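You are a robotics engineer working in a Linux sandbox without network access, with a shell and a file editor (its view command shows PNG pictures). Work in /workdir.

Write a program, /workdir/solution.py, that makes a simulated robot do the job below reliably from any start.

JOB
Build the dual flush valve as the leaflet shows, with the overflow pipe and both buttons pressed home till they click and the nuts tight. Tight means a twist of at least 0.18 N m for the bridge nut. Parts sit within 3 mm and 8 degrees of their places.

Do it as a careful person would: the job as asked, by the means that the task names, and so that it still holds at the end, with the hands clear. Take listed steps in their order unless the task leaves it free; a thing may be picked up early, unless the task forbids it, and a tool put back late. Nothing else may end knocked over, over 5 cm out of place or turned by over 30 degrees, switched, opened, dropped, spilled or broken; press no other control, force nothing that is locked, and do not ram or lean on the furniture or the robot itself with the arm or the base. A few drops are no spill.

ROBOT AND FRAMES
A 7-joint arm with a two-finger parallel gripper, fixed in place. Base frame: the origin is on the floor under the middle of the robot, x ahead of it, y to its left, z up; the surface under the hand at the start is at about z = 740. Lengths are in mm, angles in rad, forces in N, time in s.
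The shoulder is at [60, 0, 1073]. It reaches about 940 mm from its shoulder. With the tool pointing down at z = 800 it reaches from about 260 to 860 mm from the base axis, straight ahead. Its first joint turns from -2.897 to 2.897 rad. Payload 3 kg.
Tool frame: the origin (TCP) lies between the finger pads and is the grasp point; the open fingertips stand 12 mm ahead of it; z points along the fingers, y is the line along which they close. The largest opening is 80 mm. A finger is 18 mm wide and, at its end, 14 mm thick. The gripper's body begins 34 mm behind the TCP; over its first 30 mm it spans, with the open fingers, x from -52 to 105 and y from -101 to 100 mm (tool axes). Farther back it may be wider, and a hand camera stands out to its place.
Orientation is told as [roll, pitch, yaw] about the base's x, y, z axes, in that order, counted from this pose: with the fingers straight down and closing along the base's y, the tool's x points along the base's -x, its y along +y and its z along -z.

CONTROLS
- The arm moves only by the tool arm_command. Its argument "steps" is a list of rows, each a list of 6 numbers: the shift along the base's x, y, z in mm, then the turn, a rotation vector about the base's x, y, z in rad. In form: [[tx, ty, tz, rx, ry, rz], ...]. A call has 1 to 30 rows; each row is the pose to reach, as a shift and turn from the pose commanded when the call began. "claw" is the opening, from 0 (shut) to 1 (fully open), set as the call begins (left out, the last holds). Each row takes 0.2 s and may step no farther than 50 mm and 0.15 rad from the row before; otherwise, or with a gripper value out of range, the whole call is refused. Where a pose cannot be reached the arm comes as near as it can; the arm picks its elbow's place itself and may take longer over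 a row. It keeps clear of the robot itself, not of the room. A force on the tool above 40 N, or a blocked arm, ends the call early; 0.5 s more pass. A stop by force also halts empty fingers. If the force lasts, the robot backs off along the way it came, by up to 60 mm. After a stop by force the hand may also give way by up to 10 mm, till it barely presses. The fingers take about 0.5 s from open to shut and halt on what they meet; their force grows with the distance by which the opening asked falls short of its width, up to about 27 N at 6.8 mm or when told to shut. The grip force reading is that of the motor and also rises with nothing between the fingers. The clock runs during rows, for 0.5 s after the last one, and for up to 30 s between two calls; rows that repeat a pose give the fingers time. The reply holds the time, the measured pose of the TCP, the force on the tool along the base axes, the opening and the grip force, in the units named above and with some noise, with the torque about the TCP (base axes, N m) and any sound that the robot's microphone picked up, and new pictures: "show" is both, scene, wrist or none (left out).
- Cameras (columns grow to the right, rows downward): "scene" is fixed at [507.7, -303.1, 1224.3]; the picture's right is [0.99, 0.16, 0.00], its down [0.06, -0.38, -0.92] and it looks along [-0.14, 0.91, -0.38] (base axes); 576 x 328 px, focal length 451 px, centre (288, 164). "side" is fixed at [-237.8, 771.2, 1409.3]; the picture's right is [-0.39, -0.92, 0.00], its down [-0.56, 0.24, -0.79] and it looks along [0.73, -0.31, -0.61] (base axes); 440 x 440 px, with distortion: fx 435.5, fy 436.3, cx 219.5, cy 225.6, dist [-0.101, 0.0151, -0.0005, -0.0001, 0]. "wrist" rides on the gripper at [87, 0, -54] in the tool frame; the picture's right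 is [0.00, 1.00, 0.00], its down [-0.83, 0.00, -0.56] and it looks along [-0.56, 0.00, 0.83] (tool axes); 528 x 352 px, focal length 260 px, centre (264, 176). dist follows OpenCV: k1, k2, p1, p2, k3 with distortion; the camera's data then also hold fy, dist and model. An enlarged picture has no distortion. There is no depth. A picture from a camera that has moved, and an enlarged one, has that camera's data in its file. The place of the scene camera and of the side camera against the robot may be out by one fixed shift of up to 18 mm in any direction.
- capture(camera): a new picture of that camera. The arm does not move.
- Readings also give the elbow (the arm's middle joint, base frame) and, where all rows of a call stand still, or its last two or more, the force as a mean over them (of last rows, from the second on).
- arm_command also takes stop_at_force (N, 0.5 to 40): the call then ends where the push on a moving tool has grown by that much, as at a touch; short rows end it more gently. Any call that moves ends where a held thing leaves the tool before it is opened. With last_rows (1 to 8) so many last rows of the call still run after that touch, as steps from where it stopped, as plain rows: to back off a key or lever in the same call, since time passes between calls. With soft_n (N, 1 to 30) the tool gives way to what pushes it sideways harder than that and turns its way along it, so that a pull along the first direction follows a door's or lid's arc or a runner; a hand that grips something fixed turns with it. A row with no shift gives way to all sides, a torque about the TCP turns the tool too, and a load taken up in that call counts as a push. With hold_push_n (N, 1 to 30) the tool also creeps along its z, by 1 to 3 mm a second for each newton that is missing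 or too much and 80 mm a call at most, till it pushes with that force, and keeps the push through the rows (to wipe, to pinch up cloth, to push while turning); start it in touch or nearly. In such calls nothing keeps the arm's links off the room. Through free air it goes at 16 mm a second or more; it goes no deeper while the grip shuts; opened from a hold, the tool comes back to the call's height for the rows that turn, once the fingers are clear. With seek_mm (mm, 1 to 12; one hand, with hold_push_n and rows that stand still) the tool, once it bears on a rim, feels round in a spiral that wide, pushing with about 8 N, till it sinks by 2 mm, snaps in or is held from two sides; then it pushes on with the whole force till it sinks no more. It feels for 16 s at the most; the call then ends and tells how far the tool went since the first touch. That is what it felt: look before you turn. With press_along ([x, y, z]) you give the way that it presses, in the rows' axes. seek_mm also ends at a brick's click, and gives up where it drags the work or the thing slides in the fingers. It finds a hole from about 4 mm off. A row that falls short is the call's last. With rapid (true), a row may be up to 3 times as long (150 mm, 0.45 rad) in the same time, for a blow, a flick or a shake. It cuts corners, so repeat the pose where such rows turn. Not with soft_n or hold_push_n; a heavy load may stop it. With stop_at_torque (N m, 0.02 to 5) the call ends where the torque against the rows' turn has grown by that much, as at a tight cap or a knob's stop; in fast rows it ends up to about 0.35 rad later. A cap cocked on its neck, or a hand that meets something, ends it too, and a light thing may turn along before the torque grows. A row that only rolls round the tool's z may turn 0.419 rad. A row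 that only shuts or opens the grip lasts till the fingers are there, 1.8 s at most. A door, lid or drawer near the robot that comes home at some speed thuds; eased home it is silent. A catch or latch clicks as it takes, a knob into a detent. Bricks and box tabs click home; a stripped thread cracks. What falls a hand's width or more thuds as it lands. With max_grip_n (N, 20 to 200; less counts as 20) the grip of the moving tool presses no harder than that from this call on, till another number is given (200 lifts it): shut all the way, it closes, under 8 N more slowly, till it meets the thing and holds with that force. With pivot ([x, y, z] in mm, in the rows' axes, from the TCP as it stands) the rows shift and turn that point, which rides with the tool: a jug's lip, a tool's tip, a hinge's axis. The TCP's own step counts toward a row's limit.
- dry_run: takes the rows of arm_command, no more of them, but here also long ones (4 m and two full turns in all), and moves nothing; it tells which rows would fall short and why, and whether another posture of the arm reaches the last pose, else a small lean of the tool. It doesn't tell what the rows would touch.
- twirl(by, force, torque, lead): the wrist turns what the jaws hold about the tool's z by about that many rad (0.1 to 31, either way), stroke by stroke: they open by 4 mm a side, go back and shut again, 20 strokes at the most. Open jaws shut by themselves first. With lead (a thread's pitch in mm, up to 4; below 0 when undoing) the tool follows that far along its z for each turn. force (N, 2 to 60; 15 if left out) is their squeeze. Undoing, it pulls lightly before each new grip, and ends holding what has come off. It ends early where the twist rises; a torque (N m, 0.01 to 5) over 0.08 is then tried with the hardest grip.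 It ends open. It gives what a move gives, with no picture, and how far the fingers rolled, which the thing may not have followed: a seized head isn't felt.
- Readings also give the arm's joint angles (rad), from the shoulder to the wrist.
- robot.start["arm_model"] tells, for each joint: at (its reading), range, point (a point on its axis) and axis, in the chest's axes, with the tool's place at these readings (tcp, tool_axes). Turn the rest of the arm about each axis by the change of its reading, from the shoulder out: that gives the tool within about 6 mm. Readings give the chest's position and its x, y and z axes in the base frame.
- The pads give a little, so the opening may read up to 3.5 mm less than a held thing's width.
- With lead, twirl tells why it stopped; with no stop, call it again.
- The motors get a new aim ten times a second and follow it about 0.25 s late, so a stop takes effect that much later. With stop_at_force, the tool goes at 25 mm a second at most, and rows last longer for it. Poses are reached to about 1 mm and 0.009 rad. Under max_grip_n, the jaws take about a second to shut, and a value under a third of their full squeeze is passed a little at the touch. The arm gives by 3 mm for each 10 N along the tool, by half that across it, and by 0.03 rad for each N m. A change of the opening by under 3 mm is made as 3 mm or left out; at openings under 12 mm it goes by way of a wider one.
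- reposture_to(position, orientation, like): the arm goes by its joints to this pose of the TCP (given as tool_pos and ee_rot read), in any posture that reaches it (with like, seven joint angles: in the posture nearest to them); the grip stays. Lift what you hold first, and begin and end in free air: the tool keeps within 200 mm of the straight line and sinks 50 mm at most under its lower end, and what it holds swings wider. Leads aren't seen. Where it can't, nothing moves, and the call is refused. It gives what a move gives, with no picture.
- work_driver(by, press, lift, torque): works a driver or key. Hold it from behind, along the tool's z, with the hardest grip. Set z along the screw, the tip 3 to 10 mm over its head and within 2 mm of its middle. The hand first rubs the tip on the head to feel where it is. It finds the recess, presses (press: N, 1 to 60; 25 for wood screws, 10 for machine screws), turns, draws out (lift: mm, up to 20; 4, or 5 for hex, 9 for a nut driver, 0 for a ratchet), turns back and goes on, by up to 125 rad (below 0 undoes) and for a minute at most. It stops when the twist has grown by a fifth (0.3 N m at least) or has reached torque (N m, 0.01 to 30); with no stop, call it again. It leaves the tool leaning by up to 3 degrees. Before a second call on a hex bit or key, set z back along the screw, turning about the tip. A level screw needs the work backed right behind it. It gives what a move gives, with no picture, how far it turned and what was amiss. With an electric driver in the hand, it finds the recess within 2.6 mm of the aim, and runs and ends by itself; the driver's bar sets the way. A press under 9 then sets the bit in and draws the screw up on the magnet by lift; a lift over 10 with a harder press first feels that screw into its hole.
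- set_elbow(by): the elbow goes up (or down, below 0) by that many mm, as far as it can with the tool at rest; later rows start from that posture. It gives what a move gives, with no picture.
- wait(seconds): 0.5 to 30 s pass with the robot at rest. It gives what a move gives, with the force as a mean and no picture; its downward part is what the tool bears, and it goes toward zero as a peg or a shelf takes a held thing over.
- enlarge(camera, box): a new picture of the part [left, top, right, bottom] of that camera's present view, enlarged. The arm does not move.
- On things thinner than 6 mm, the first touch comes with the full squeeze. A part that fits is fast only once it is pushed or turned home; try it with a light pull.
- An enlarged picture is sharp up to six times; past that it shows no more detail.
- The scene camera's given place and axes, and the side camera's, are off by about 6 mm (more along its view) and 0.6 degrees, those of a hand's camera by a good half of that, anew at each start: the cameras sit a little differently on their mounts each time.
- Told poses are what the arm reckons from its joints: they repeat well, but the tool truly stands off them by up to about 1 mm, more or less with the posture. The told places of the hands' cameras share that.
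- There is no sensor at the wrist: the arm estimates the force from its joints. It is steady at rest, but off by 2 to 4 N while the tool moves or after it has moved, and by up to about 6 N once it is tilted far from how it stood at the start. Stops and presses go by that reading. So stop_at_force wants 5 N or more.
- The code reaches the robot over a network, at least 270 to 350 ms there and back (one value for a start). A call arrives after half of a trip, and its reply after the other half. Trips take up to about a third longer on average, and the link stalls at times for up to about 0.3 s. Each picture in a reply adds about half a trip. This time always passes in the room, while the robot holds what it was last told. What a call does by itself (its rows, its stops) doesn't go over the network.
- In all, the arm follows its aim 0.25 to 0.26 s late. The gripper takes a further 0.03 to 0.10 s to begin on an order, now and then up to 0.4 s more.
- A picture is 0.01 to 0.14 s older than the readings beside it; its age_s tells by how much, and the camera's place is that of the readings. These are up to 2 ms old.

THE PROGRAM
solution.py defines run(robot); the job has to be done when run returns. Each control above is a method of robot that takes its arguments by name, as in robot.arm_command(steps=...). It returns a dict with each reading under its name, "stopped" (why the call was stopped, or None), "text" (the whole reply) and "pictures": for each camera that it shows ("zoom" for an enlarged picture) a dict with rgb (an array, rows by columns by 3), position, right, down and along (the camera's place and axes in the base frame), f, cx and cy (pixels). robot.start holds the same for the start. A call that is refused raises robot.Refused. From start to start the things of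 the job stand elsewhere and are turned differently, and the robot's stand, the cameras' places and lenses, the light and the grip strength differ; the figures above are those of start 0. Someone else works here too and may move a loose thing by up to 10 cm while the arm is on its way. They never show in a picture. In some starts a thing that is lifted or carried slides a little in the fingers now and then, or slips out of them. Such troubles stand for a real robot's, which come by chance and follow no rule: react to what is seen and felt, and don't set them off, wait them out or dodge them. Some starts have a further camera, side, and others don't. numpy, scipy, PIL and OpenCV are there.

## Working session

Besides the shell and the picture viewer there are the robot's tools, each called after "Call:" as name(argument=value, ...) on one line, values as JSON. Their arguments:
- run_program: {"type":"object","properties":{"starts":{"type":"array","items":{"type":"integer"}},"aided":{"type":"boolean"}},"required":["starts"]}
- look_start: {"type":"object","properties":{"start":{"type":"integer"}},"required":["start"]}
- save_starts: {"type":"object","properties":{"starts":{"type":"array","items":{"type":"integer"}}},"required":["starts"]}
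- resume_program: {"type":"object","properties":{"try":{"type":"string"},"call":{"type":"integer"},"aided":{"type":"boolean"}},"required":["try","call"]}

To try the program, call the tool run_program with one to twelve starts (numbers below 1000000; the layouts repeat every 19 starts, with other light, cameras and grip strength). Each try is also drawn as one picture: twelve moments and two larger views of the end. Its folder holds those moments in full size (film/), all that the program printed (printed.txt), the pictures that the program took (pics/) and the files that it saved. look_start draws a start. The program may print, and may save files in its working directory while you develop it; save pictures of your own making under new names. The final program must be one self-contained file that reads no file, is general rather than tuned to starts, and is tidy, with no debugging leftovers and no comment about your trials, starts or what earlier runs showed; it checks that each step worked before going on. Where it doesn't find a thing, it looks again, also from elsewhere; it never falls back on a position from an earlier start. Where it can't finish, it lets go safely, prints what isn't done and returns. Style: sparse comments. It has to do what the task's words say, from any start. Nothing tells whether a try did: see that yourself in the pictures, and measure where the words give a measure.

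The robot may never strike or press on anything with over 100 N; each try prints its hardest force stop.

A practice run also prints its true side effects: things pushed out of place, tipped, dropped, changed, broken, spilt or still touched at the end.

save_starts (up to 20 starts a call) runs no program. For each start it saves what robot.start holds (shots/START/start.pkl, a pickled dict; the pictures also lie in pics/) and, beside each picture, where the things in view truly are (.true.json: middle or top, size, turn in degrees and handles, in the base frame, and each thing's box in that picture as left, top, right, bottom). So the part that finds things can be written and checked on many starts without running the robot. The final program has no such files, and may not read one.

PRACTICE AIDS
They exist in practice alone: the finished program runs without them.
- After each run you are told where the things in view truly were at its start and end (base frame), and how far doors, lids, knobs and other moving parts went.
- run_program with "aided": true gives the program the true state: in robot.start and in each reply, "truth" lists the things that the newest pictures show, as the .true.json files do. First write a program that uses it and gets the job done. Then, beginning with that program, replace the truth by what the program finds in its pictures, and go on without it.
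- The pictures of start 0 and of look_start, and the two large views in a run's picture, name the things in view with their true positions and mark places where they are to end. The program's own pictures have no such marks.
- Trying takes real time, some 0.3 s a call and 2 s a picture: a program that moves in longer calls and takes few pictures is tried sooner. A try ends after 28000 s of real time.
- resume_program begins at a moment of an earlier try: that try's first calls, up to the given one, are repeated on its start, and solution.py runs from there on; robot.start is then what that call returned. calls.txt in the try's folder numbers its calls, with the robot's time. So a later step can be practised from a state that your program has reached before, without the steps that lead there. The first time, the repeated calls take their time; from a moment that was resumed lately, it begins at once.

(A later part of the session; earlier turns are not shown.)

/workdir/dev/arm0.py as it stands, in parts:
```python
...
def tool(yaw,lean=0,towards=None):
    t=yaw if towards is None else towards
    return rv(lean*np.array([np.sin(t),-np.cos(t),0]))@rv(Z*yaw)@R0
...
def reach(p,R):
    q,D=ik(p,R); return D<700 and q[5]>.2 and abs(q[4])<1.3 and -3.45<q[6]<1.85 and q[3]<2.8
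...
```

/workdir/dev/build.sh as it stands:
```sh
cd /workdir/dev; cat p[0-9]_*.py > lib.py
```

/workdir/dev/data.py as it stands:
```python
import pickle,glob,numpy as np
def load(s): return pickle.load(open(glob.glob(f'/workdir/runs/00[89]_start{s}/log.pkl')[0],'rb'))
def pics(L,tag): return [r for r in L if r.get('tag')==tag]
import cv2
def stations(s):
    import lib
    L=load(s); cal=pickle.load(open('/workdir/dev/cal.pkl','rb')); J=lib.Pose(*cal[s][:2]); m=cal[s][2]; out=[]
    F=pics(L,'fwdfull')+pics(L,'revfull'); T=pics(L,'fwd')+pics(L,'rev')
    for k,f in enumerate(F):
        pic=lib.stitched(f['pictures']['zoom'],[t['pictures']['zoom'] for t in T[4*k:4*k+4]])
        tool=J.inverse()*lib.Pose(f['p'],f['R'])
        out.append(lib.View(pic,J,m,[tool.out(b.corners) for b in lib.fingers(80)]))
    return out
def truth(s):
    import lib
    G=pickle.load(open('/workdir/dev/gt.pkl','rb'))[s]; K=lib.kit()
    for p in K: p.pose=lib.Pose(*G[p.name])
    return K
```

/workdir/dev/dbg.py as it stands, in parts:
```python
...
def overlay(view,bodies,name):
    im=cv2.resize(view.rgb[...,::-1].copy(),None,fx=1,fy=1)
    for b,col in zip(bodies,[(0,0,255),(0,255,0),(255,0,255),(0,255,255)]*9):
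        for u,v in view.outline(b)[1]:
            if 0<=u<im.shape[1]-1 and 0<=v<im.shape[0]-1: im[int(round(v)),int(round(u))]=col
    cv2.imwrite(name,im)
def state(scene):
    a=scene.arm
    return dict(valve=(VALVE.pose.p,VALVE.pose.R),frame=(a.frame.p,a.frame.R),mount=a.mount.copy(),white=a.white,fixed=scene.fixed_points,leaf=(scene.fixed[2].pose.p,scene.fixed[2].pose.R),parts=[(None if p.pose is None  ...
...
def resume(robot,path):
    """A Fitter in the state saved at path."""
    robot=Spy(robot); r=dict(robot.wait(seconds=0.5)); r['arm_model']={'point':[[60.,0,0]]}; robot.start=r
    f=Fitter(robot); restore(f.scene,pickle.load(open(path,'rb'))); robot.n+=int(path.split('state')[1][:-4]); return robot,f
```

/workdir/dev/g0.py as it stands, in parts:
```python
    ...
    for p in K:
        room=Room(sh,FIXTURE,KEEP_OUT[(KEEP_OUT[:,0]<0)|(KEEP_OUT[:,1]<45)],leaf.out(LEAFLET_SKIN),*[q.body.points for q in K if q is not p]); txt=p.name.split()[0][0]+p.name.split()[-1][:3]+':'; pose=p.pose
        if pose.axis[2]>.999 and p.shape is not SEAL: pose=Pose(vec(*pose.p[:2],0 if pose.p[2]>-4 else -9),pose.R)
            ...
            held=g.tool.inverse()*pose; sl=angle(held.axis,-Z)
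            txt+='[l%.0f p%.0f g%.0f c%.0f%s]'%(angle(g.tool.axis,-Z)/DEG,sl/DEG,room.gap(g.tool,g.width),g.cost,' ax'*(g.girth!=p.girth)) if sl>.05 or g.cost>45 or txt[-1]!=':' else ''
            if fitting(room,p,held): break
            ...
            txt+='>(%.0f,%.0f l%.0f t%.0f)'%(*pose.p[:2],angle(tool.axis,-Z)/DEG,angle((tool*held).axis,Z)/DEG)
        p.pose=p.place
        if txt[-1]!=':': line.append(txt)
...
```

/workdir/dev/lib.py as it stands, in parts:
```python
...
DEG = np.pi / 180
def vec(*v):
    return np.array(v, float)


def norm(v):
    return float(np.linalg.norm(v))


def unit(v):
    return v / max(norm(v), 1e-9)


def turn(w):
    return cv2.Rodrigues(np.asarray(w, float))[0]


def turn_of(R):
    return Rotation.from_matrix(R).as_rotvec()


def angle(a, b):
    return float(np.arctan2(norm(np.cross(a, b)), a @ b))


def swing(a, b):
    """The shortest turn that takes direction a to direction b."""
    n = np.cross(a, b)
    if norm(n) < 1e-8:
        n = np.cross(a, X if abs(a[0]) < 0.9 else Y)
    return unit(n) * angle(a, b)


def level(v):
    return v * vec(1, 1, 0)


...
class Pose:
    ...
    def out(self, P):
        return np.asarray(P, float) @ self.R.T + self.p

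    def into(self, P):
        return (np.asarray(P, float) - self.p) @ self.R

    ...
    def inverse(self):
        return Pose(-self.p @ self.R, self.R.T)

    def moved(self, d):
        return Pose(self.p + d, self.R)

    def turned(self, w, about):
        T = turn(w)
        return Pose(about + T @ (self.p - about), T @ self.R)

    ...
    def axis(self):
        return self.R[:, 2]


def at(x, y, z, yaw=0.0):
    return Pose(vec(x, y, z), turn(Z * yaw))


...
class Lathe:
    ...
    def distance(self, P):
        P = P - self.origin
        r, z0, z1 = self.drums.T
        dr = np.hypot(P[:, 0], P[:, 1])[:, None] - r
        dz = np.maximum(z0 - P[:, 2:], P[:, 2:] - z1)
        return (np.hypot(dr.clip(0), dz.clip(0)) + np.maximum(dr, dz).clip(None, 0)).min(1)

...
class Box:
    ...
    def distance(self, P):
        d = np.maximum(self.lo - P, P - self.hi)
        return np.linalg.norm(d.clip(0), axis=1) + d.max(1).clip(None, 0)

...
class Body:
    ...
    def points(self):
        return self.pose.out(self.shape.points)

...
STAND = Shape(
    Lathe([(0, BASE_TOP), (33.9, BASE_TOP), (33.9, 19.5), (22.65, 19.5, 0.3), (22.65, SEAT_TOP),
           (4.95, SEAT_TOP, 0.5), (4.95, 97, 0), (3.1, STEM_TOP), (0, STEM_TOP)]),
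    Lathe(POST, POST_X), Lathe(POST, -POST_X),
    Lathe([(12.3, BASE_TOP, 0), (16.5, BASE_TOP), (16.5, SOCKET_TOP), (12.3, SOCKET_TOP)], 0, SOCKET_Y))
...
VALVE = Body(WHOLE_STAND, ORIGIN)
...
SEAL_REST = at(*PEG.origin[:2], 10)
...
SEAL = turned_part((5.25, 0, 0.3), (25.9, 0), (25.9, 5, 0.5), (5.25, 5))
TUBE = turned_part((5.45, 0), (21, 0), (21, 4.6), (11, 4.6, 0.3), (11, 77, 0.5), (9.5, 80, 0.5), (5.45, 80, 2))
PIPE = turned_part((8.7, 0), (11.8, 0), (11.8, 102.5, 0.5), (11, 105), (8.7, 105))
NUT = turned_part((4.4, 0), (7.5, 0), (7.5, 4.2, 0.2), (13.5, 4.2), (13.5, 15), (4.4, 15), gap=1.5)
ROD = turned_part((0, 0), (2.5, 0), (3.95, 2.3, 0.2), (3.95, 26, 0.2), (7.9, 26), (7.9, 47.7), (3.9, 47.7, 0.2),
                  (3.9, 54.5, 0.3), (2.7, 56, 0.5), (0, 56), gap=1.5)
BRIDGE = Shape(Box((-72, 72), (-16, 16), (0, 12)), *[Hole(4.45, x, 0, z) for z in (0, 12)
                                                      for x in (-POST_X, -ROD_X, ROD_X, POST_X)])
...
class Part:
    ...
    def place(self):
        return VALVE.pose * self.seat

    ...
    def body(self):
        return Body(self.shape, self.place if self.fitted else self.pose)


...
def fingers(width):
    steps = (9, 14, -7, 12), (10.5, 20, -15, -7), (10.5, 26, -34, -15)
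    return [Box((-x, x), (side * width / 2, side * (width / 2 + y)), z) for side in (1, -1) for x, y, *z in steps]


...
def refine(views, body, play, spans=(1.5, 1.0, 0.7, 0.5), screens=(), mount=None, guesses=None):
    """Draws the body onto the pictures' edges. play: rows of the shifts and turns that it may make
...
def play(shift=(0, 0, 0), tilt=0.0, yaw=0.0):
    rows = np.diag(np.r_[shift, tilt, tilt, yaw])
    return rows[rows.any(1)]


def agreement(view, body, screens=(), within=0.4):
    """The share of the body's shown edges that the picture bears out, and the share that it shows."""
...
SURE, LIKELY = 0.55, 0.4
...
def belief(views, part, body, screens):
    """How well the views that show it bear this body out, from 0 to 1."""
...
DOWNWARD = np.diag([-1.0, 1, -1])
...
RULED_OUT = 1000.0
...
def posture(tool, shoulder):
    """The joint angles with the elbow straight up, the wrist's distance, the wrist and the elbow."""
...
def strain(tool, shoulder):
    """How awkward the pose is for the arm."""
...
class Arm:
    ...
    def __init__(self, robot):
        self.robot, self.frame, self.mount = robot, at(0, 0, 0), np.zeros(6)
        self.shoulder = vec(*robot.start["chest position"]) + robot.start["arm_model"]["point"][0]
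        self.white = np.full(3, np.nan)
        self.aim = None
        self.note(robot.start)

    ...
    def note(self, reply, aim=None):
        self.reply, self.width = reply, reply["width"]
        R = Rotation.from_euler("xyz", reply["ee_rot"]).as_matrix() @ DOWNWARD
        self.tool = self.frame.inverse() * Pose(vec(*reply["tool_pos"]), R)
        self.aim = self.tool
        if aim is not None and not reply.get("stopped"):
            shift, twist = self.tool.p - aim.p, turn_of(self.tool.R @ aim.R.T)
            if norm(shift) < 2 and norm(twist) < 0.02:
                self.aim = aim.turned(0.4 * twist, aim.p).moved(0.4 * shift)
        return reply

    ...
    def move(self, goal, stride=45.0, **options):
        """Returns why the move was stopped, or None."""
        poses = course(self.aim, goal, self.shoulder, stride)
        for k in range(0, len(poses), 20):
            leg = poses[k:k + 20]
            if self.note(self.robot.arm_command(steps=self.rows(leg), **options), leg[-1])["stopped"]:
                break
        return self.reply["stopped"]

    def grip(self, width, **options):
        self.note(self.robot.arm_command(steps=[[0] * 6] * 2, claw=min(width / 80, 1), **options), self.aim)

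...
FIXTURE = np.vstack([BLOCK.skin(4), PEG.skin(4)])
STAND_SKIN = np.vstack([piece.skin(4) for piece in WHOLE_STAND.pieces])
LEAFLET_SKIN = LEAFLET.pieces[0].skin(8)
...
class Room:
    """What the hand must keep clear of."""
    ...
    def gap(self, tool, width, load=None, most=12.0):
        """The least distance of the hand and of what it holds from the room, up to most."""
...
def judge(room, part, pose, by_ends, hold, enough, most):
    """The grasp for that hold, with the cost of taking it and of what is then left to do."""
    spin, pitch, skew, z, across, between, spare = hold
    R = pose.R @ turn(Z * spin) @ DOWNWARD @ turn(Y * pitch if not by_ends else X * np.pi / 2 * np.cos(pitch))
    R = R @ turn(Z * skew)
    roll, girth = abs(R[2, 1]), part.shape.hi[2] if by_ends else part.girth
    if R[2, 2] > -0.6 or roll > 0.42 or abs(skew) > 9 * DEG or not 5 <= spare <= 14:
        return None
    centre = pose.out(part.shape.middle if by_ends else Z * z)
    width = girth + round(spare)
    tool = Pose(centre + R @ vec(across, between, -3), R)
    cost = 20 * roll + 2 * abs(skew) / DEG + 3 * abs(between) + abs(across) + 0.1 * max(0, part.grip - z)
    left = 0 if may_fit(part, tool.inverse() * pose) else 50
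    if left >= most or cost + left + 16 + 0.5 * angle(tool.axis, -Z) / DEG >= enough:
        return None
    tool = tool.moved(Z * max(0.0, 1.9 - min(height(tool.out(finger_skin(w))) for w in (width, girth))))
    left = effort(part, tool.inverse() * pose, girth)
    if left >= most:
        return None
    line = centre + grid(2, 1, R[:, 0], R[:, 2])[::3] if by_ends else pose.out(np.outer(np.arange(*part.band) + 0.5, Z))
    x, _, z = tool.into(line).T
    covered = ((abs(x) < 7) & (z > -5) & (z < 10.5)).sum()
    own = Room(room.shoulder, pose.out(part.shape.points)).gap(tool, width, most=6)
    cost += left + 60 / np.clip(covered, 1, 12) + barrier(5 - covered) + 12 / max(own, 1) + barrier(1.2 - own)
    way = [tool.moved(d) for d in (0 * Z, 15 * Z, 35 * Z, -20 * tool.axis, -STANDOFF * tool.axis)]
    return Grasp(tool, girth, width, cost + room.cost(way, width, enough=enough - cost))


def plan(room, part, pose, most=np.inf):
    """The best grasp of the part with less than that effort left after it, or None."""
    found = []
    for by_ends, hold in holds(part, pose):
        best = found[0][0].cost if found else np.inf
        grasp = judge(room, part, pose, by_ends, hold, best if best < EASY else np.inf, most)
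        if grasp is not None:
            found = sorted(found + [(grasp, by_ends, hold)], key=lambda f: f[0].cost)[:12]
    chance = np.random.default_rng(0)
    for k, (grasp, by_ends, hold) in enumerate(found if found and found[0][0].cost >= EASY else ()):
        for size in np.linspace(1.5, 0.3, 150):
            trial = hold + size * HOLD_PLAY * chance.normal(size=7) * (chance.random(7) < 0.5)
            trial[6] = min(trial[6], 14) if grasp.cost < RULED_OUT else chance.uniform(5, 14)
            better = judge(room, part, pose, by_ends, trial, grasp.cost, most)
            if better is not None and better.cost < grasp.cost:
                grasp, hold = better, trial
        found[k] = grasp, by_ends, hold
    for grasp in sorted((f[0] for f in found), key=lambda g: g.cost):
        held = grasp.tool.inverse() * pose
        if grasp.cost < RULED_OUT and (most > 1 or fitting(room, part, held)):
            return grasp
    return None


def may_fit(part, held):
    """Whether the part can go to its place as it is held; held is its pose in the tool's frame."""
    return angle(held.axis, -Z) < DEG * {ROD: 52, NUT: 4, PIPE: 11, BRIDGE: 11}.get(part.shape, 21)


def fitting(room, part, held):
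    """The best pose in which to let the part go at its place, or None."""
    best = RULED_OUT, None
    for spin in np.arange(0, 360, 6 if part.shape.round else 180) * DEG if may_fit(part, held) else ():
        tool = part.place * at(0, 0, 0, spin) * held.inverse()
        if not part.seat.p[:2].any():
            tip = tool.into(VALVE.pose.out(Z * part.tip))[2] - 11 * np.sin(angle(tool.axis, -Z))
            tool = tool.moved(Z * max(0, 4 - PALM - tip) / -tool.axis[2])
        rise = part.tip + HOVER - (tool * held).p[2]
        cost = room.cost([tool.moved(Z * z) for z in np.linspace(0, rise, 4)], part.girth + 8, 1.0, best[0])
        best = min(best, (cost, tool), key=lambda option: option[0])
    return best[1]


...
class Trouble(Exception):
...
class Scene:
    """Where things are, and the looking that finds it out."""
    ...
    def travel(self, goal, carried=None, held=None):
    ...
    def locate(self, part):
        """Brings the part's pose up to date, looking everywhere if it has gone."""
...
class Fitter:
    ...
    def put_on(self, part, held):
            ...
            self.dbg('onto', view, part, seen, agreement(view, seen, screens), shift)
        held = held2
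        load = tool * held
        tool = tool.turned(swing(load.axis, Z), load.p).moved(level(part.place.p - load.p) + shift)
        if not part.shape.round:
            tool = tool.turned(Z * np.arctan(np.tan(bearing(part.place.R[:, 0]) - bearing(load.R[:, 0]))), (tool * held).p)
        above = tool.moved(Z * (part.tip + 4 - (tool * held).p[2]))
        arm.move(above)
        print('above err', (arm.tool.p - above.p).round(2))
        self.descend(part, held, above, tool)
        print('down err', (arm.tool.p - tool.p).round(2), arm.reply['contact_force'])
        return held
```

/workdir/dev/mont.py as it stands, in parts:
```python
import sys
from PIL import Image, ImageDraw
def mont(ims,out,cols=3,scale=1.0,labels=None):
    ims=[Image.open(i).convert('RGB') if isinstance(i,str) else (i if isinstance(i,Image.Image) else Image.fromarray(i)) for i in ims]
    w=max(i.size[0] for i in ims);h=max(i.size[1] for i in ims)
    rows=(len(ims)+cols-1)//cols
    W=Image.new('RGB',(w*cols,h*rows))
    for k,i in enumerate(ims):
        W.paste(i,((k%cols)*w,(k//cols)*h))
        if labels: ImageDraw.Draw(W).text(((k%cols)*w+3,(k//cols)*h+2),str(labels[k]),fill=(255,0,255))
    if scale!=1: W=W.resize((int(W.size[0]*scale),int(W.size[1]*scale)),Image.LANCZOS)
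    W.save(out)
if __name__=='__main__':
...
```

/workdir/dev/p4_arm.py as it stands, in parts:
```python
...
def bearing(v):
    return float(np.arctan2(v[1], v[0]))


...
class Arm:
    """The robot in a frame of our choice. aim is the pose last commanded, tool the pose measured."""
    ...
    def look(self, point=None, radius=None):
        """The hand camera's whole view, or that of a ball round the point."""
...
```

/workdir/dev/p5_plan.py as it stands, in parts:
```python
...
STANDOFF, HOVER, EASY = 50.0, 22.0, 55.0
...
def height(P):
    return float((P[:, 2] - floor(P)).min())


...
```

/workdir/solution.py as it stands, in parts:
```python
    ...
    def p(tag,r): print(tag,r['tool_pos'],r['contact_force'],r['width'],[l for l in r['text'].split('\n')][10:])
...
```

```bash
cd /workdir/dev; python3 - <<'E'
s=open('p4_arm.py').read()
s=s.replace("""        self.aim = self.tool
        if aim is not None and not reply.get("stopped"):
            shift, twist = self.tool.p - aim.p, turn_of(self.tool.R @ aim.R.T)
            if norm(shift) < 2 and norm(twist) < 0.02:
""","""        self.force = vec(*reply["contact_force"]) @ self.frame.R
        self.clicks += "click" in str(reply.get("sound"))
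        self.aim = self.tool
        if aim is not None and not reply.get("stopped"):
            shift, twist = self.tool.p - aim.p, turn_of(self.tool.R @ aim.R.T)
            if norm(self.force) > 5:
                self.aim = aim
            elif norm(shift) < 2 and norm(twist) < 0.02:
""")
s=s.replace("        self.aim = None\n","        self.clicks = 0\n")
s=s.replace("""        for k in range(0, len(poses), 20):
            leg = poses[k:k + 20]
""","""        for k in range(0, len(poses), 30):
            leg = poses[k:k + 30]
""")
s=s.replace('''    def grip(self''','''    def reach(self, goal):
        """A move in free air that is put right if it ends off the mark."""
        for _ in range(3):
            if self.move(goal) or norm(level(self.tool.p - goal.p)) < 0.4:
                break
        return self.reply["stopped"]

    def unload(self):
        if norm(self.tool.p - self.aim.p) > 1.5:
            self.move(self.tool)

    def grip(self''')
open('p4_arm.py','w').write(s)

s=open('p5_plan.py').read()
s=s.replace("""    left = 0 if may_fit(part, tool.inverse() * pose) else 50
""","""    cost += 30 * (part.shape is SEAL and not slanted(tool.inverse() * pose))
    left = 0 if may_fit(part, tool.inverse() * pose) else 50
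""")
s=s.replace("""        if grasp.cost < RULED_OUT and (most > 1 or fitting(room, part, held)):
""","""        if grasp.cost < RULED_OUT and (not may_fit(part, held) or fitting(room, part, held)):
""")
s=s.replace('''def may_fit(part, held):
    """Whether the part can go to its place as it is held; held is its pose in the tool's frame."""
    return angle(held.axis, -Z) < DEG * {ROD: 52, NUT: 4, PIPE: 11, BRIDGE: 11}.get(part.shape, 21)
''','''def slanted(held):
    """The seal is tight on the stem; held so, it can be pushed all the way with the stem passing the palm."""
    return 37 * DEG < np.arcsin(held.axis[0]) < 50 * DEG


def may_fit(part, held):
    """Whether the part can go to its place as it is held; held is its pose in the tool's frame."""
    return angle(held.axis, -Z) < DEG * {SEAL: 50, ROD: 52, NUT: 3, PIPE: 11, BRIDGE: 11}.get(part.shape, 21)
''')
s=s.replace("""        if not part.seat.p[:2].any():
""","""        if not part.seat.p[:2].any() and not slanted(held):
""")
s=s.replace("np.linspace(0, rise, 4)], part.girth","np.linspace(0, rise, 7)], part.girth")
open('p5_plan.py','w').write(s)
s=open('g0.py').read()
s=s.replace("Room(sh,FIXTURE,","Room(sh,FIXTURE,STAND_SKIN,").replace("' ax'*(g.girth!=p.girth)","' ax'*bool(g.girth!=p.girth)").replace("p.pose=p.place","p.pose=p.place; p.fitted=True")
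open('g0.py','w').write(s)
s=open('data.py').read()
s=s.replace("G[p.name])","G[p.name.replace(' button',' flush button')])")
open('data.py','w').write(s)
E
sh build.sh; cat > /tmp/t.py <<'E'
import sys; sys.path.insert(0,'/workdir/dev')
from lib import *
from data import *
np.set_printoptions(precision=2,suppress=True)
cal=pickle.load(open('cal.pkl','rb')); LF=pickle.load(open('leaf.pkl','rb'))
import time
for s in (3,1,7,16):
    K=truth(s); sh=Pose(*cal[s][:2]).into([60,0,1073]); leaf=Pose(*LF[s]).moved(3*Z); p=K[0]
    room=Room(sh,FIXTURE,STAND_SKIN,leaf.out(LEAFLET_SKIN),*[q.body.points for q in K if q is not p]); t=time.time()
    g=plan(room,p,SEAL_REST); held=g.tool.inverse()*SEAL_REST; print(s,g.cost,held.p,held.axis,g.tool.axis,room.gap(g.tool,g.width),time.time()-t)
    f=fitting(room,p,held); print('   ',f.p,f.axis,f.R[:,0],room.gap(f,60),strain(f,sh),posture(f,sh)[0])
    if s==3:
        for pitch in (35,40,45,50):
          for z in (3,6):
            held=Pose(vec(0,0,z),turn(-Y*pitch*DEG)@DOWNWARD); held=held.moved(-2.5*held.axis)
            print(pitch,z,held.axis,[round(room.gap(p.place*at(0,0,0,sp*DEG)*held.inverse(),60),1) for sp in range(0,181,10)])
E
python3 /tmp/t.py
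```

```text
3 55.5530444814259 [0.04 0.   9.62] [ 0.  0. -1.] [ 0.  0. -1.] 12.0 2.2693498134613037
    [-0.03  0.02 70.  ] [ 0.  0. -1.] [ 0.81 -0.58  0.  ] 4.0 0.8735340661529853 [ 1.59  0.8   0.    1.54  0.    0.8  -0.94]
35 3 [ 0.57  0.   -0.82] [-27.3, -26.8, -25.1, -20.1, -17.7, -17.8, -15.4, -14.6, -11.2, -3.3, -11.2, -14.6, -15.4, -17.8, -17.7, -20.1, -25.1, -26.8, -27.3]
35 6 [ 0.57  0.   -0.82] [-25.7, -25.0, -22.9, -19.7, -17.9, -17.9, -14.8, -14.1, -8.9, -3.2, -8.9, -14.1, -14.8, -17.9, -17.9, -19.7, -22.9, -25.0, -25.7]
40 3 [ 0.64  0.   -0.77] [-19.6, -19.0, -17.9, -18.0, -18.0, -16.6, -14.7, -13.8, -7.4, -4.5, -7.4, -13.8, -14.7, -16.6, -18.0, -18.0, -17.9, -19.0, -19.6]
40 6 [ 0.64  0.   -0.77] [-19.0, -18.3, -17.9, -18.0, -18.0, -15.1, -14.6, -13.4, -7.0, -2.8, -7.0, -13.4, -14.6, -15.1, -18.0, -18.0, -17.9, -18.3, -19.0]
45 3 [ 0.71  0.   -0.71] [-17.7, -17.9, -17.8, -17.4, -16.9, -14.9, -14.6, -12.3, -8.6, -8.4, -7.8, -12.3, -14.6, -14.9, -16.9, -17.4, -17.8, -17.9, -17.7]
45 6 [ 0.71  0.   -0.71] [-17.5, -17.7, -18.0, -17.1, -15.5, -14.8, -14.8, -9.6, -7.1, -6.8, -6.7, -9.6, -14.8, -14.8, -15.5, -17.1, -18.0, -17.7, -17.5]
50 3 [ 0.77  0.   -0.64] [-17.2, -17.8, -17.8, -16.3, -15.0, -14.8, -14.8, -10.0, -12.4, -11.2, -12.1, -10.9, -14.8, -14.8, -15.0, -16.3, -17.8, -17.8, -17.2]
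50 6 [ 0.77  0.   -0.64] [-17.7, -18.0, -17.7, -15.8, -14.8, -14.9, -13.8, -8.7, -10.9, -11.2, -11.1, -8.6, -13.8, -14.9, -14.8, -15.8, -17.7, -18.0, -17.7]
1 56.01329279020841 [0. 0. 8.] [ 0.  0. -1.] [ 0.  0. -1.] 8.812755584716797 2.369009017944336
    [ 0.  0. 70.] [ 0.  0. -1.] [ 0.83 -0.56  0.  ] 4.0 0.06625917056417127 [ 2.02  0.57  0.    1.97 -0.    0.61 -0.53]
7 55.59813119177108 [ 0.11 -0.02 10.79] [ 0.  0. -1.] [ 0. -0. -1.] 11.819499969482422 2.396735906600952
    [-0.11  0.06 70.02] [ 0. -0. -1.] [ 0.78 -0.63  0.  ] 4.010963439941406 0.7257343013784103 [ 1.6   0.63  0.    1.87 -0.    0.65 -0.86]Traceback (most recent call last):
  File "/tmp/t.py", line 10, in <module>
    g=plan(room,p,SEAL_REST); held=g.tool.inverse()*SEAL_REST; print(s,g.cost,held.p,held.axis,g.tool.axis,room.gap(g.tool,g.width),time.time()-t)
                                   ^^^^^^
AttributeError: 'NoneType' object has no attribute 'tool'
```

```bash
cd /workdir/dev; sed -i 's/for sp in range(0,181,10)\])/for sp in range(250,291,5)], strain(p.place*at(0,0,0,270*DEG)*held.inverse(),sh))/; s/for s in (3,1,7,16)/for s in (3,)/' /tmp/t.py; cat >> /tmp/t.py <<'E'
held=Pose(vec(0,0,5),turn(-Y*40*DEG)@DOWNWARD); held=held.moved(-2.5*held.axis)
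tool=p.place*at(0,0,0,270*DEG)*held.inverse(); print(tool.p,tool.axis)
for w in (52,60):
  for b in fingers(w)[:3]+HAND:
    d=b.distance(tool.into(room.points)); k=d.argmin(); print(w,b.lo,b.hi,d[k].round(1),room.points[k])
E
python3 /tmp/t.py
```

```text
3 55.5530444814259 [0.04 0.   9.62] [ 0.  0. -1.] [ 0.  0. -1.] 12.0 2.3523237705230713
    [-0.03  0.02 70.  ] [ 0.  0. -1.] [ 0.81 -0.58  0.  ] 4.0 0.8735340661529853 [ 1.59  0.8   0.    1.54  0.    0.8  -0.94]
35 3 [ 0.57  0.   -0.82] [-14.6, -14.4, -11.2, -7.3, -3.3, -7.3, -11.2, -14.4, -14.6] 4.8939090196761965
35 6 [ 0.57  0.   -0.82] [-14.1, -12.7, -8.9, -6.0, -3.2, -6.0, -8.9, -12.7, -14.1] 4.976721718866594
40 3 [ 0.64  0.   -0.77] [-13.8, -10.5, -7.4, -4.3, -1.7, -4.3, -7.4, -10.5, -13.8] 1027.146728422986
40 6 [ 0.64  0.   -0.77] [-13.4, -10.3, -7.0, -3.3, -0.1, -3.3, -7.0, -10.3, -13.4] 1028.854559630579
45 3 [ 0.71  0.   -0.71] [-12.3, -13.6, -12.9, -8.5, -3.7, -3.4, -5.7, -8.9, -12.3] 1233.8792138729539
45 6 [ 0.71  0.   -0.71] [-9.6, -12.6, -12.9, -8.5, -3.7, -1.2, -4.2, -6.9, -9.6] 1248.2338107516298
50 3 [ 0.77  0.   -0.64] [-8.7, -14.6, -17.1, -13.7, -8.5, -3.7, -4.4, -8.5, -11.4] 1732.6765450246296
50 6 [ 0.77  0.   -0.64] [-8.6, -14.6, -16.7, -15.2, -10.8, -6.7, -3.8, -8.0, -10.0] 1733.1266608730891
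[-0.   -3.21 35.83] [ 0.    0.64 -0.77]
52 [-9. 26. -7.] [ 9. 40. 12.] 2.1 [33.66 -4.01 19.5 ]
52 [-10.5  26.  -15. ] [10.5 46.  -7. ] 3.0 [49.    0.   48.73]
52 [-10.5  26.  -34. ] [ 10.5  52.  -15. ] 0.6 [52.5  -6.06 52.62]
52 [ -25. -102.  -64.] [ 25. 102. -34.] 0.4 [-56.    -7.    79.84]
52 [ -32. -102. -100.] [ 32. 102. -64.] 4.5 [ 75.04 -87.57  79.5 ]
52 [-53. -20. -88.] [-25.  20. -35.] 19.3 [-17.56 -53.    14.6 ]
52 [ 68. -15. -78.] [106.  15. -35.] 21.9 [  0.    3.1 100. ]
52 [ 25.  -9. -96.] [ 76.   9. -56.] 6.9 [ -0.   -3.1 100. ]
52 [ -46.  -46. -230.] [  46.   46. -100.] 20.5 [ 64.88 -97.96  76.5 ]
60 [-9. 30. -7.] [ 9. 44. 12.] 1.2 [45.19 -2.02 21.5 ]
60 [-10.5  30.  -15. ] [10.5 50.  -7. ] -0.1 [49.94 -3.5  44.84]
60 [-10.5  30.  -34. ] [ 10.5  56.  -15. ] 0.0 [56.   -7.   52.62]
60 [ -25. -102.  -64.] [ 25. 102. -34.] 0.4 [-56.    -7.    79.84]
60 [ -32. -102. -100.] [ 32. 102. -64.] 4.5 [ 75.04 -87.57  79.5 ]
60 [-53. -20. -88.] [-25.  20. -35.] 19.3 [-17.56 -53.    14.6 ]
60 [ 68. -15. -78.] [106.  15. -35.] 21.9 [  0.    3.1 100. ]
60 [ 25.  -9. -96.] [ 76.   9. -56.] 6.9 [ -0.   -3.1 100. ]
60 [ -46.  -46. -230.] [  46.   46. -100.] 20.5 [ 64.88 -97.96  76.5 ]
```

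```bash
cd /workdir/dev; python3 - <<'E'
s=open('p5_plan.py').read()
s=s.replace("""    cost += 30 * (part.shape is SEAL and not slanted(tool.inverse() * pose))
""","")
a=s.index("def slanted"); b=s.index("def may_fit"); s=s[:a]+s[b:]
s=s.replace("{SEAL: 50, ROD: 52,","{ROD: 52,").replace(" and not slanted(held)","").replace("np.linspace(0, rise, 7)","np.linspace(0, rise, 5)")
open('p5_plan.py','w').write(s)
s=open('p4_arm.py').read()
s=s.replace('''    def unload(self):''','''    def push(self, goal, force, stride=3.0, till_click=False):
        """Goes down to the goal step by step, giving way sideways where it meets resistance.
        Returns whether it got there (or heard the click) with no more than that force."""
        line, rest, clicks = goal.p.copy(), self.force[2], self.clicks
        inward = unit(level(self.shoulder - goal.p))
        for _ in range(60):
            lag = max(0.0, self.tool.p[2] - self.aim.p[2])
            if lag > 1.5:
                line[:2] = self.tool.p[:2]
            line[2] = self.aim.p[2] - min(stride, self.tool.p[2] - goal.p[2] + 0.3)
            # Under an upward force the arm also yields outward.
            self.move(Pose(line + 0.25 * max(0.0, lag - 1) * inward, goal.R))
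            if self.tool.p[2] < goal.p[2] + 0.6 or till_click and self.clicks > clicks:
                return True
            if self.reply["stopped"] or self.force[2] - rest > force:
                break
        return False

    def unload(self):''')
open('p4_arm.py','w').write(s)
E
cat > p7_work.py <<'E'


def play_in_hand(tool, across, between, along, pitch, roll):
    x, y, z = tool.R.T
    none = np.zeros(3)
    return np.array([np.r_[across * x, none], np.r_[between * y, none], np.r_[along * z, none],
                     np.r_[none, pitch * y], np.r_[none, roll * x]])


def lined_up(part, tool, held, place):
    """The tool's pose, changed as little as may be, that holds the part straight over the place."""
    load = tool * held
    fault = swing(load.axis, Z)
    if not part.shape.round:
        fault += Z * np.arctan(np.tan(bearing(place.R[:, 0]) - bearing(load.R[:, 0])))
    return tool.turned(fault, load.p).moved(level(place.p - load.p))


def raised(tool, held, z):
    """The tool's pose with the foot of the held part at that height."""
    return tool.moved(Z * (z - (tool * held).p[2]))


class Fitter:
    def __init__(self, robot):
        self.robot, self.arm = robot, Arm(robot)
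        self.scene = Scene(self.arm)

    def take(self, part, grasp):
        """Picks the part up; returns its pose in the tool's frame."""
        arm, scene = self.arm, self.scene
        arm.grip(grasp.width)
        scene.travel(grasp.before)
        views = [arm.look(part.body.centre, part.shape.reach + 12)]
        screens = scene.screens(part, views)
        body = refine(views, part.body, play((2, 2, 0.05)), (2, 1.2, 0.7, 0.5), screens)
        if belief(views, part, body, screens) < LIKELY:
            raise Trouble(f"the {part.name} has moved")
        tool = grasp.tool.moved(body.centre - part.body.centre)
        part.pose = body.pose
        arm.move(tool.moved(-22 * tool.axis), stride=15)
        arm.move(tool, stride=3, stop_at_force=8)
        if norm(arm.tool.p - tool.p) > 3:
            raise Trouble(f"the fingers met something by the {part.name}")
        arm.grip(0)
        if abs(arm.width - grasp.girth + 1) > 3.5:
            raise Trouble(f"the fingers missed the {part.name}")
        held = arm.tool.inverse() * part.pose
        if arm.move(arm.aim.moved(30 * Z), stride=10):
            raise Trouble(f"the {part.name} didn't come along")
        return self.sight_held(part, held.moved(-Y * held.out(part.shape.middle)[1]))

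    def sight_held(self, part, held):
        tool = self.arm.tool
        body = Body(part.shape, tool * held)
        view = self.arm.look(body.centre, part.shape.reach + 10)
        body = refine([view], body, play_in_hand(tool, 1.5, 0.7, 1.0, 0.03, 0.02), (2, 1.2, 0.7, 0.4, 0.3))
        self.dbg('held', view, part, body, agreement(view, body), (tool.inverse() * body.pose).p - held.p, (tool.inverse() * body.pose).axis - held.axis)
        return tool.inverse() * body.pose

    def sight_place(self, part, held):
        """Where the part has to go, as seen from above it."""
        arm = self.arm
        fitted = [p.body for p in self.scene.parts if p.fitted and p is not part.onto]
        screens = [Body(part.shape, arm.tool * held), *fitted]
        view = arm.look()
        seen = refine([view], Body(STAND, VALVE.pose), play((1, 1, 0.05), yaw=0.01), (3, 2, 1.2, 0.7), screens)
        self.dbg('stand', view, part, seen, agreement(view, seen, screens), seen.pose.p - VALVE.pose.p, bearing(seen.pose.R[:, 0]))
        VALVE.pose = Pose(level(seen.pose.p), seen.pose.R)
        if part.onto is None:
            return part.place
        view = arm.look(level(part.place.p) + Z * part.tip, 40)
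        seen = refine([view], part.onto.body, play((0.3, 0.3, 0.05), yaw=0.003), (1.5, 1.0, 0.6, 0.4), screens)
        self.dbg('onto', view, part, seen, agreement(view, seen, screens), seen.pose.p - part.onto.place.p)
        return seen.pose * part.onto.seat.inverse() * part.seat

    def put_on(self, part, held):
        arm, scene = self.arm, self.scene
        tool = fitting(scene.room(part), part, held)
        scene.travel(raised(tool, held, part.tip + HOVER), part, held)
        held = self.sight_held(part, held)
        tool = lined_up(part, tool, held, self.sight_place(part, held))
        arm.reach(raised(tool, held, part.tip + 4))
        print('above err', (arm.tool.p - tool.p)[:2].round(2))
        ok = arm.push(tool, 36 if part.shape in (SEAL, TUBE) else 12)
        print('down err', ok, (arm.tool.p - tool.p).round(2), arm.force)
        return held
E
sh build.sh
cat > /workdir/solution.py <<'E'
import sys; sys.path.insert(0,'/workdir/dev')
from dbg import *
def run(robot):
    robot,f=resume(robot,'/workdir/dev/state126.pkl'); sc=f.scene; arm=f.arm; sc.parts[0].pose=SEAL_REST
    def dbg(tag,view,part,seen,*a):
        print(tag,*[np.array(x) for x in a]); overlay(view,[seen],'%s%d.png'%(tag,sc.parts.index(part)))
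    f.dbg=dbg
    for part in sc.parts[:8]:
        for k in range(4):
          try:
            print('==',part.name,robot.n); robot.loud=False
            sc.locate(part); g=plan(sc.room(part),part,part.pose)
            held=f.take(part,g)
            held=f.put_on(part,held); break
          except Trouble as e:
            print(e, arm.tool.p); arm.grip(max(arm.width,g.width)); arm.move(arm.aim.moved(40*Z))
        if part.shape is PIPE:
            robot.loud=True
            print(arm.push(arm.aim.moved(-15*Z),36,till_click=True),(arm.tool*held).p)
        if part.shape is NUT: break
        arm.unload(); arm.grip(g.width); arm.move(arm.aim.moved(40*Z)); part.pose=part.place; part.fitted=True
        arm.look(part.body.centre,60); t=robot.truth[part.name]; print('true',arm.frame.into(t['centre'])-part.body.centre)
    pickle.dump(state(sc),open('state%d.pkl'%robot.n,'wb')); print(robot.n,(arm.tool*held).p)
E
```

```text
(no output)
```

Call:
resume_program(try="010_start3", call=126, aided=true)

```text
start 3: the program ran to its end; ended at 700 s after 417 calls; force stops 1, the hardest at 50 N; side effects: flush nut1 is still touched; picture: runs/019_start3/film.png
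truly, at the start (base frame, mm): flush seal middle [472.0, 628.0, 761.0], turned -45.0 degrees; lift tube middle [535.0, 385.0, 789.0], turned 50.0 degrees; ballast ring middle [307.0, 499.0, 754.0], turned 170.0 degrees; large float middle [329.0, 573.0, 762.0], turned 51.0 degrees; small float middle [418.0, 713.0, 759.0], turned 32.0 degrees; valve bridge middle [590.0, 276.0, 755.0], turned 138.0 degrees; green push rod middle [386.0, 417.0, 777.0], turned -101.0 degrees; blue push rod middle [663.0, 284.0, 777.0], turned -169.0 degrees; overflow pipe middle [331.0, 677.0, 801.0], turned -45.0 degrees; bridge nut middle [746.0, 422.0, 756.0], turned -178.0 degrees; small flush button middle [342.0, 447.0, 756.0], turned 72.0 degrees; bridge nut middle [407.0, 511.0, 756.0], turned 115.0 degrees; large flush button middle [745.0, 337.0, 756.0], turned 169.0 degrees
truly, at the end (base frame, mm): flush seal middle [550.0, 508.0, 781.0], turned -142.0 degrees; lift tube middle [551.0, 508.0, 824.0], turned 72.0 degrees; ballast ring middle [551.0, 508.0, 794.0], turned 170.0 degrees; large float middle [550.0, 509.0, 813.0], turned 153.0 degrees; small float middle [551.0, 509.0, 836.0], turned 111.0 degrees; valve bridge middle [551.0, 508.0, 890.0], turned 135.0 degrees; green push rod middle [386.0, 417.0, 777.0], turned -101.0 degrees; blue push rod middle [663.0, 284.0, 777.0], turned -169.0 degrees; overflow pipe middle [587.0, 545.0, 818.0], turned -88.0 degrees; bridge nut middle [746.0, 422.0, 756.0], turned -178.0 degrees; small flush button middle [342.0, 447.0, 756.0], turned 72.0 degrees; bridge nut middle [511.0, 547.0, 911.0], turned -167.0 degrees; large flush button middle [745.0, 337.0, 756.0], turned 169.0 degrees; flush valve stand middle [559.0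, 516.0, 831.0], turned -45.0 degrees; flush valve board middle [511.0, 469.0, 758.0], turned -45.0 degrees; flush valve leaflet middle [689.0, 744.0, 873.0], turned -39.0 degrees
: 1, the hardest at 50 N']
  #522 arm_command {'claw': 0.5125} F [0.2, -0.4, 1.0] T [0.15, 0.07, -0.08] w 41.2 0.2 ['mean force: [0.23, -0.34, 0.98]', 'stops so far: 1, the hardest at 50 N']
  #523 arm_command {} F [0.0, -2.0, 1.6] T [0.12, -0.04, -0.09] w 41.2 0.1 ['stops so far: 1, the hardest at 50 N']
  #524 arm_command {} F [-0.6, 0.0, 1.4] T [0.03, -0.01, 0.0] w 41.2 0.0 ['stops so far: 1, the hardest at 50 N']
  #526 arm_command {} F [-0.8, -0.7, 1.2] T [0.08, -0.07, 0.08] w 41.2 0.1 ['stops so far: 1, the hardest at 50 N']
  #527 arm_command {'stop_at_force': 8} F [-0.4, -1.3, 2.6] T [0.14, -0.1, 0.03] w 41.2 0.2 ['stops so far: 1, the hardest at 50 N']
  #528 arm_command {'claw': 0.0} F [-0.4, -1.3, 2.6] T [0.14, -0.11, 0.05] w 27.2 27.0 ['mean force: [-0.44, -1.28, 2.68]', 'stops so far: 1, the hardest at 50 N']
  #529 arm_command {} F [-0.5, -2.4, 0.9] T [0.24, 0.03, -0.04] w 27.2 27.4 ['stops so far: 1, the hardest at 50 N']
held [0.91 0.74] [-0.66  0.46  0.04] [-0.02 -0.    0.  ]
  #531 arm_command {} F [-0.3, -0.4, 1.7] T [0.05, 0.07, -0.06] w 27.2 26.6 ['stops so far: 1, the hardest at 50 N']
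  #532 arm_command {} F [-1.1, -1.3, 2.7] T [0.11, -0.15, -0.1] w 27.2 27.2 ['stops so far: 1, the hardest at 50 N']
  #533 arm_command {} F [-0.8, -1.5, 3.0] T [0.14, -0.1, -0.1] w 27.2 27.2 ['stops so far: 1, the hardest at 50 N']
held [0.87 0.74] [ 0.14  0.29 -0.25] [-0. -0.  0.]
stand [0.69 0.15] [ 0.14 -0.55  0.  ] -0.0027859918461367473
  #536 arm_command {} F [-0.2, 0.0, 1.3] T [0.13, -0.01, -0.02] w 27.2 26.6 ['stops so far: 1, the hardest at 50 N']
above err [0.03 0.32]
  #537 arm_command {} F [-0.5, -0.8, 1.9] T [0.18, -0.06, 0.09] w 27.2 26.9 ['stops so far: 1, the hardest at 50 N']
  #538 arm_command {} F [-1.3, -1.7, 1.5] T [0.25, -0.1, 0.14] w 27.2 26.2 ['stops so far: 1, the hardest at 50 N']
  #539 arm_command {} F [0.1, -1.6, 2.1] T [0.27, 0.0, 0.11] w 27.2 27.2 ['stops so far: 1, the hardest at 50 N']
  #540 arm_command {} F [0.0, -1.7, 2.0] T [0.18, 0.03, 0.0] w 27.2 27.0 ['stops so far: 1, the hardest at 50 N']
  #541 arm_command {} F [1.8, 1.3, 3.9] T [0.04, 0.13, -0.01] w 27.2 27.0 ['stops so far: 1, the hardest at 50 N']
  #542 arm_command {} F [0.0, -1.3, 8.9] T [0.02, 0.16, -0.01] w 27.2 27.1 ['stops so far: 1, the hardest at 50 N']
  #543 arm_command {} F [-1.3, -2.9, 14.0] T [-0.04, 0.21, 0.0] w 27.2 26.8 ['stops so far: 1, the hardest at 50 N']
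down err False [-0.25 -0.25  7.81] [ 1.13 -2.97 14.  ]
543 [-56.25  -0.03 154.35]
```

```bash
cd /workdir/runs/019_start3; grep -v "^  #.*\['stops so far: 1, the hardest at 50 N'\]$" printed.txt | grep -v "mean force.*stops so far" | cut -c1-260 | head -120
```

```text
== flush seal 127
held [0.75 0.78] [-0.86  0.23  0.23] [-0.02 -0.    0.  ]
held [0.69 0.78] [-0.45 -0.24  0.39] [-0.  0.  0.]
stand [0.79 0.85] [0.03 0.71 0.02] 0.0004166218624445202
above err [-0.47  0.44]
down err True [ 0.66  0.16 -1.08] [ 1.63 -0.64 14.  ]
true [-0.67 -0.69 32.68]
== lift tube 171
  #186 arm_command {} F [-1.0, -1.6, 1.1] T [0.27, -0.1, -0.09] w 0.0 20.4 ['stopped in row 3: the held thing left the tool; the commanded pose is now the measured one']
the lift tube didn't come along [ 75.79 -96.1   97.58]
== lift tube 188
held [0.84 0.83] [ 0.2   0.4  -0.09] [-0. -0.  0.]
held [0.83 0.84] [-0.46 -0.06  1.01] [-0.  0.  0.]
stand [0.73 0.8 ] [-0.12 -0.47  0.01] -0.0016425188953763095
above err [0.13 0.04]
down err True [-0.09 -0.03  0.53] [-0.28 -2.26 18.1 ]
true [ 0.87 -0.22  1.18]
== ballast ring 240
held [0.66 0.81] [-0.9   0.26  0.19] [0. 0. 0.]
held [0.73 0.83] [-0.07  0.29  0.4 ] [-0.   -0.01 -0.  ]
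stand [0.74 0.78] [ 0.05 -0.07  0.01] -8.287805996957393e-05
onto [0.84 0.74] [0.14 0.24 0.01]
above err [-0.17 -0.15]
down err True [-0.1  -0.36  0.52] [ 0.85 -0.85  1.2 ]
true [0.82 1.27 2.08]
== large float 283
the large float has moved [-203.44 -109.2    74.68]
== large float 295
held [0.79 0.66] [-1.63  0.12  0.61] [0. 0. 0.]
  #360 arm_command {} F [1.2, -1.6, 1.9] T [0.13, 0.04, -0.02] w 0.0 20.2 ['stopped in row 4: the held thing left the tool; the commanded pose is now the measured one']
the arm stopped on its way: stopped in row 4: the held thing left the tool; the commanded pose is now the measured one [-216.22  -20.96  162.78]
== large float 362
held [0.89 0.65] [-0.98  0.1   0.4 ] [0. 0. 0.]
held [0.87 0.66] [-0.07  0.61 -0.02] [ 0. -0.  0.]
stand [0.75 0.75] [0.2  0.06 0.01] -0.00036819109358303956
onto [0.93 0.47] [0.35 0.41 0.01]
above err [-0.2   0.05]
down err False [-0.91  0.19 41.35] [ 2.05 -1.2  18.3 ]
true [-0.09  0.5   1.58]
== small float 395
held [0.65 0.8 ] [-1.21  0.05  0.39] [-0.01  0.01  0.  ]
held [0.78 0.81] [-1.66  0.39  0.91] [ 0.01 -0.   -0.  ]
stand [0.71 0.65] [-0.01 -0.22  0.01] 0.0020676175948489907
onto [0.83 0.46] [-0.4   0.36  0.02]
above err [-0.17 -0.85]
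down err False [-0.17  0.43 35.35] [-0.56 -2.83 14.5 ]
true [0.62 1.42 1.58]
== overflow pipe 429
held [0.69 0.66] [-1.59  0.69  0.07] [ 0.01 -0.    0.  ]
held [0.67 0.66] [ 1.99 -0.56 -0.54] [-0.01  0.   -0.  ]
stand [0.81 0.6 ] [-0.38  0.24  0.  ] -0.0005338842736594607
above err [-0.09 -0.07]
down err False [0.55 0.85 2.51] [ 0.85 -2.12 16.9 ]
  #462 arm_command {} F [-4.5, -6.8, 20.5] T [0.34, 0.25, 0.0] w 23.8 27.3 ['heard: snap']
  #463 arm_command {} F [-2.1, -3.9, 24.2] T [0.16, 0.32, 0.03] w 23.8 27.1 []
  #464 arm_command {} F [-2.4, -3.8, 28.7] T [0.11, 0.21, 0.03] w 23.8 26.5 []
  #465 arm_command {} F [-0.9, -1.6, 32.3] T [0.07, 0.17, 0.0] w 23.8 27.2 []
  #466 arm_command {} F [-0.7, -1.2, 31.5] T [0.05, 0.14, 0.12] w 23.8 26.4 []
  #467 arm_command {} F [-0.7, -1.8, 31.9] T [0.12, 0.13, 0.1] w 23.8 27.3 []
  #468 arm_command {} F [-1.3, -0.9, 31.5] T [0.1, 0.13, 0.11] w 23.8 26.9 []
  #469 arm_command {} F [-1.4, -2.0, 31.1] T [-0.04, 0.03, 0.17] w 23.8 26.7 []
  #470 arm_command {} F [-4.6, -5.2, 6.6] T [0.2, -0.2, 0.05] w 23.8 26.4 ['stops so far: 1, the hardest at 50 N', 'stopped in row 1: the force on the tool passed its limit at 50 N (the readings are from after the stop); the commanded pose is now the measured 
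False [ 0.17 53.39  0.26]
true [0.23 0.8  2.58]
== valve bridge 473
held [0.97 0.69] [ 0.18  0.05 -0.22] [-0. -0. -0.]
held [0.92 0.75] [-0.23  0.46  2.47] [ 0. -0.  0.]
stand [0.78 0.21] [0.1  0.33 0.  ] -0.004304360118975339
above err [-0.09  0.38]
down err False [0.12 0.87 2.91] [-2.19 -2.48 19.3 ]
true [0.9  0.85 1.38]
== left bridge nut 516
held [0.91 0.74] [-0.66  0.46  0.04] [-0.02 -0.    0.  ]
held [0.87 0.74] [ 0.14  0.29 -0.25] [-0. -0.  0.]
stand [0.69 0.15] [ 0.14 -0.55  0.  ] -0.0027859918461367473
above err [0.03 0.32]
down err False [-0.25 -0.25  7.81] [ 1.13 -2.97 14.  ]
543 [-56.25  -0.03 154.35]
```

```bash
cd /workdir/runs/019_start3; python3 ../../dev/mont.py /tmp/m.png 2 1 held3.png held4.png stand3.png stand4.png held5.png held7.png
```

```text
(no output)
```

View /tmp/m.png

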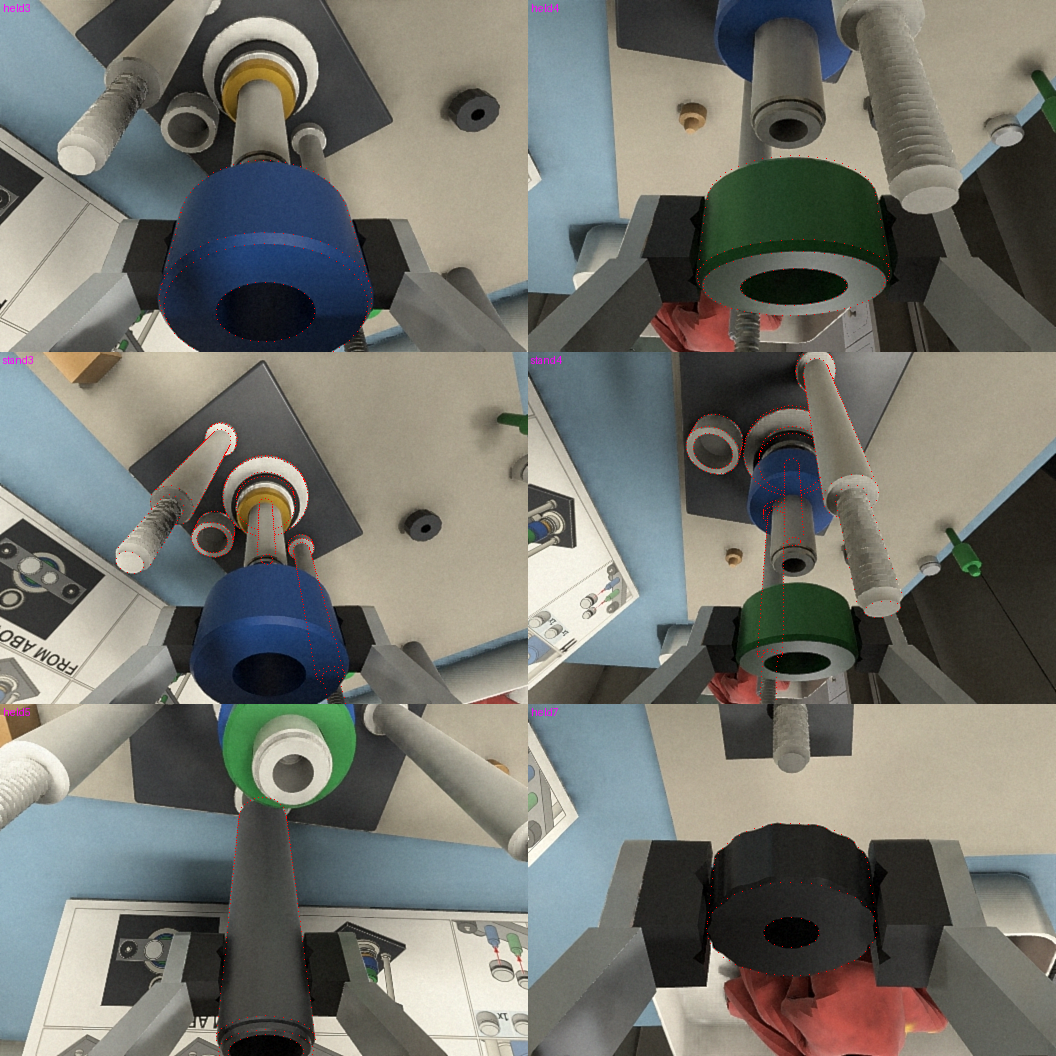

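```bash
cd /workdir; cat > /workdir/solution.py <<'E'
import sys; sys.path.insert(0,'/workdir/dev')
from dbg import *
def run(robot):
    robot,f=resume(robot,'/workdir/dev/state126.pkl'); arm=f.arm
    print(arm.tool.p,arm.tool.R[:,0],arm.force,arm.reply['ft_torque'],'posts',arm.tool.into([[56,0,165],[-56,0,165]]))
    P=arm.frame.out(vec(0,0,150))
    for cam in 'scene','side':
        try:
            m=robot.capture(camera=cam)['pictures'][cam]; d=P-m['position']; q=np.array([d@m['right'],d@m['down'],d@m['along']]); u,v=m['f']*q[:2]/q[2]+[m['cx'],m['cy']]; h=m['f']*80/q[2]
            robot.enlarge(camera=cam,box=[int(x) for x in (u-1.6*h,v-h,u+1.6*h,v+h)])
        except Exception as e: print(e)
    arm.look()
E
```

```text
(no output)
```

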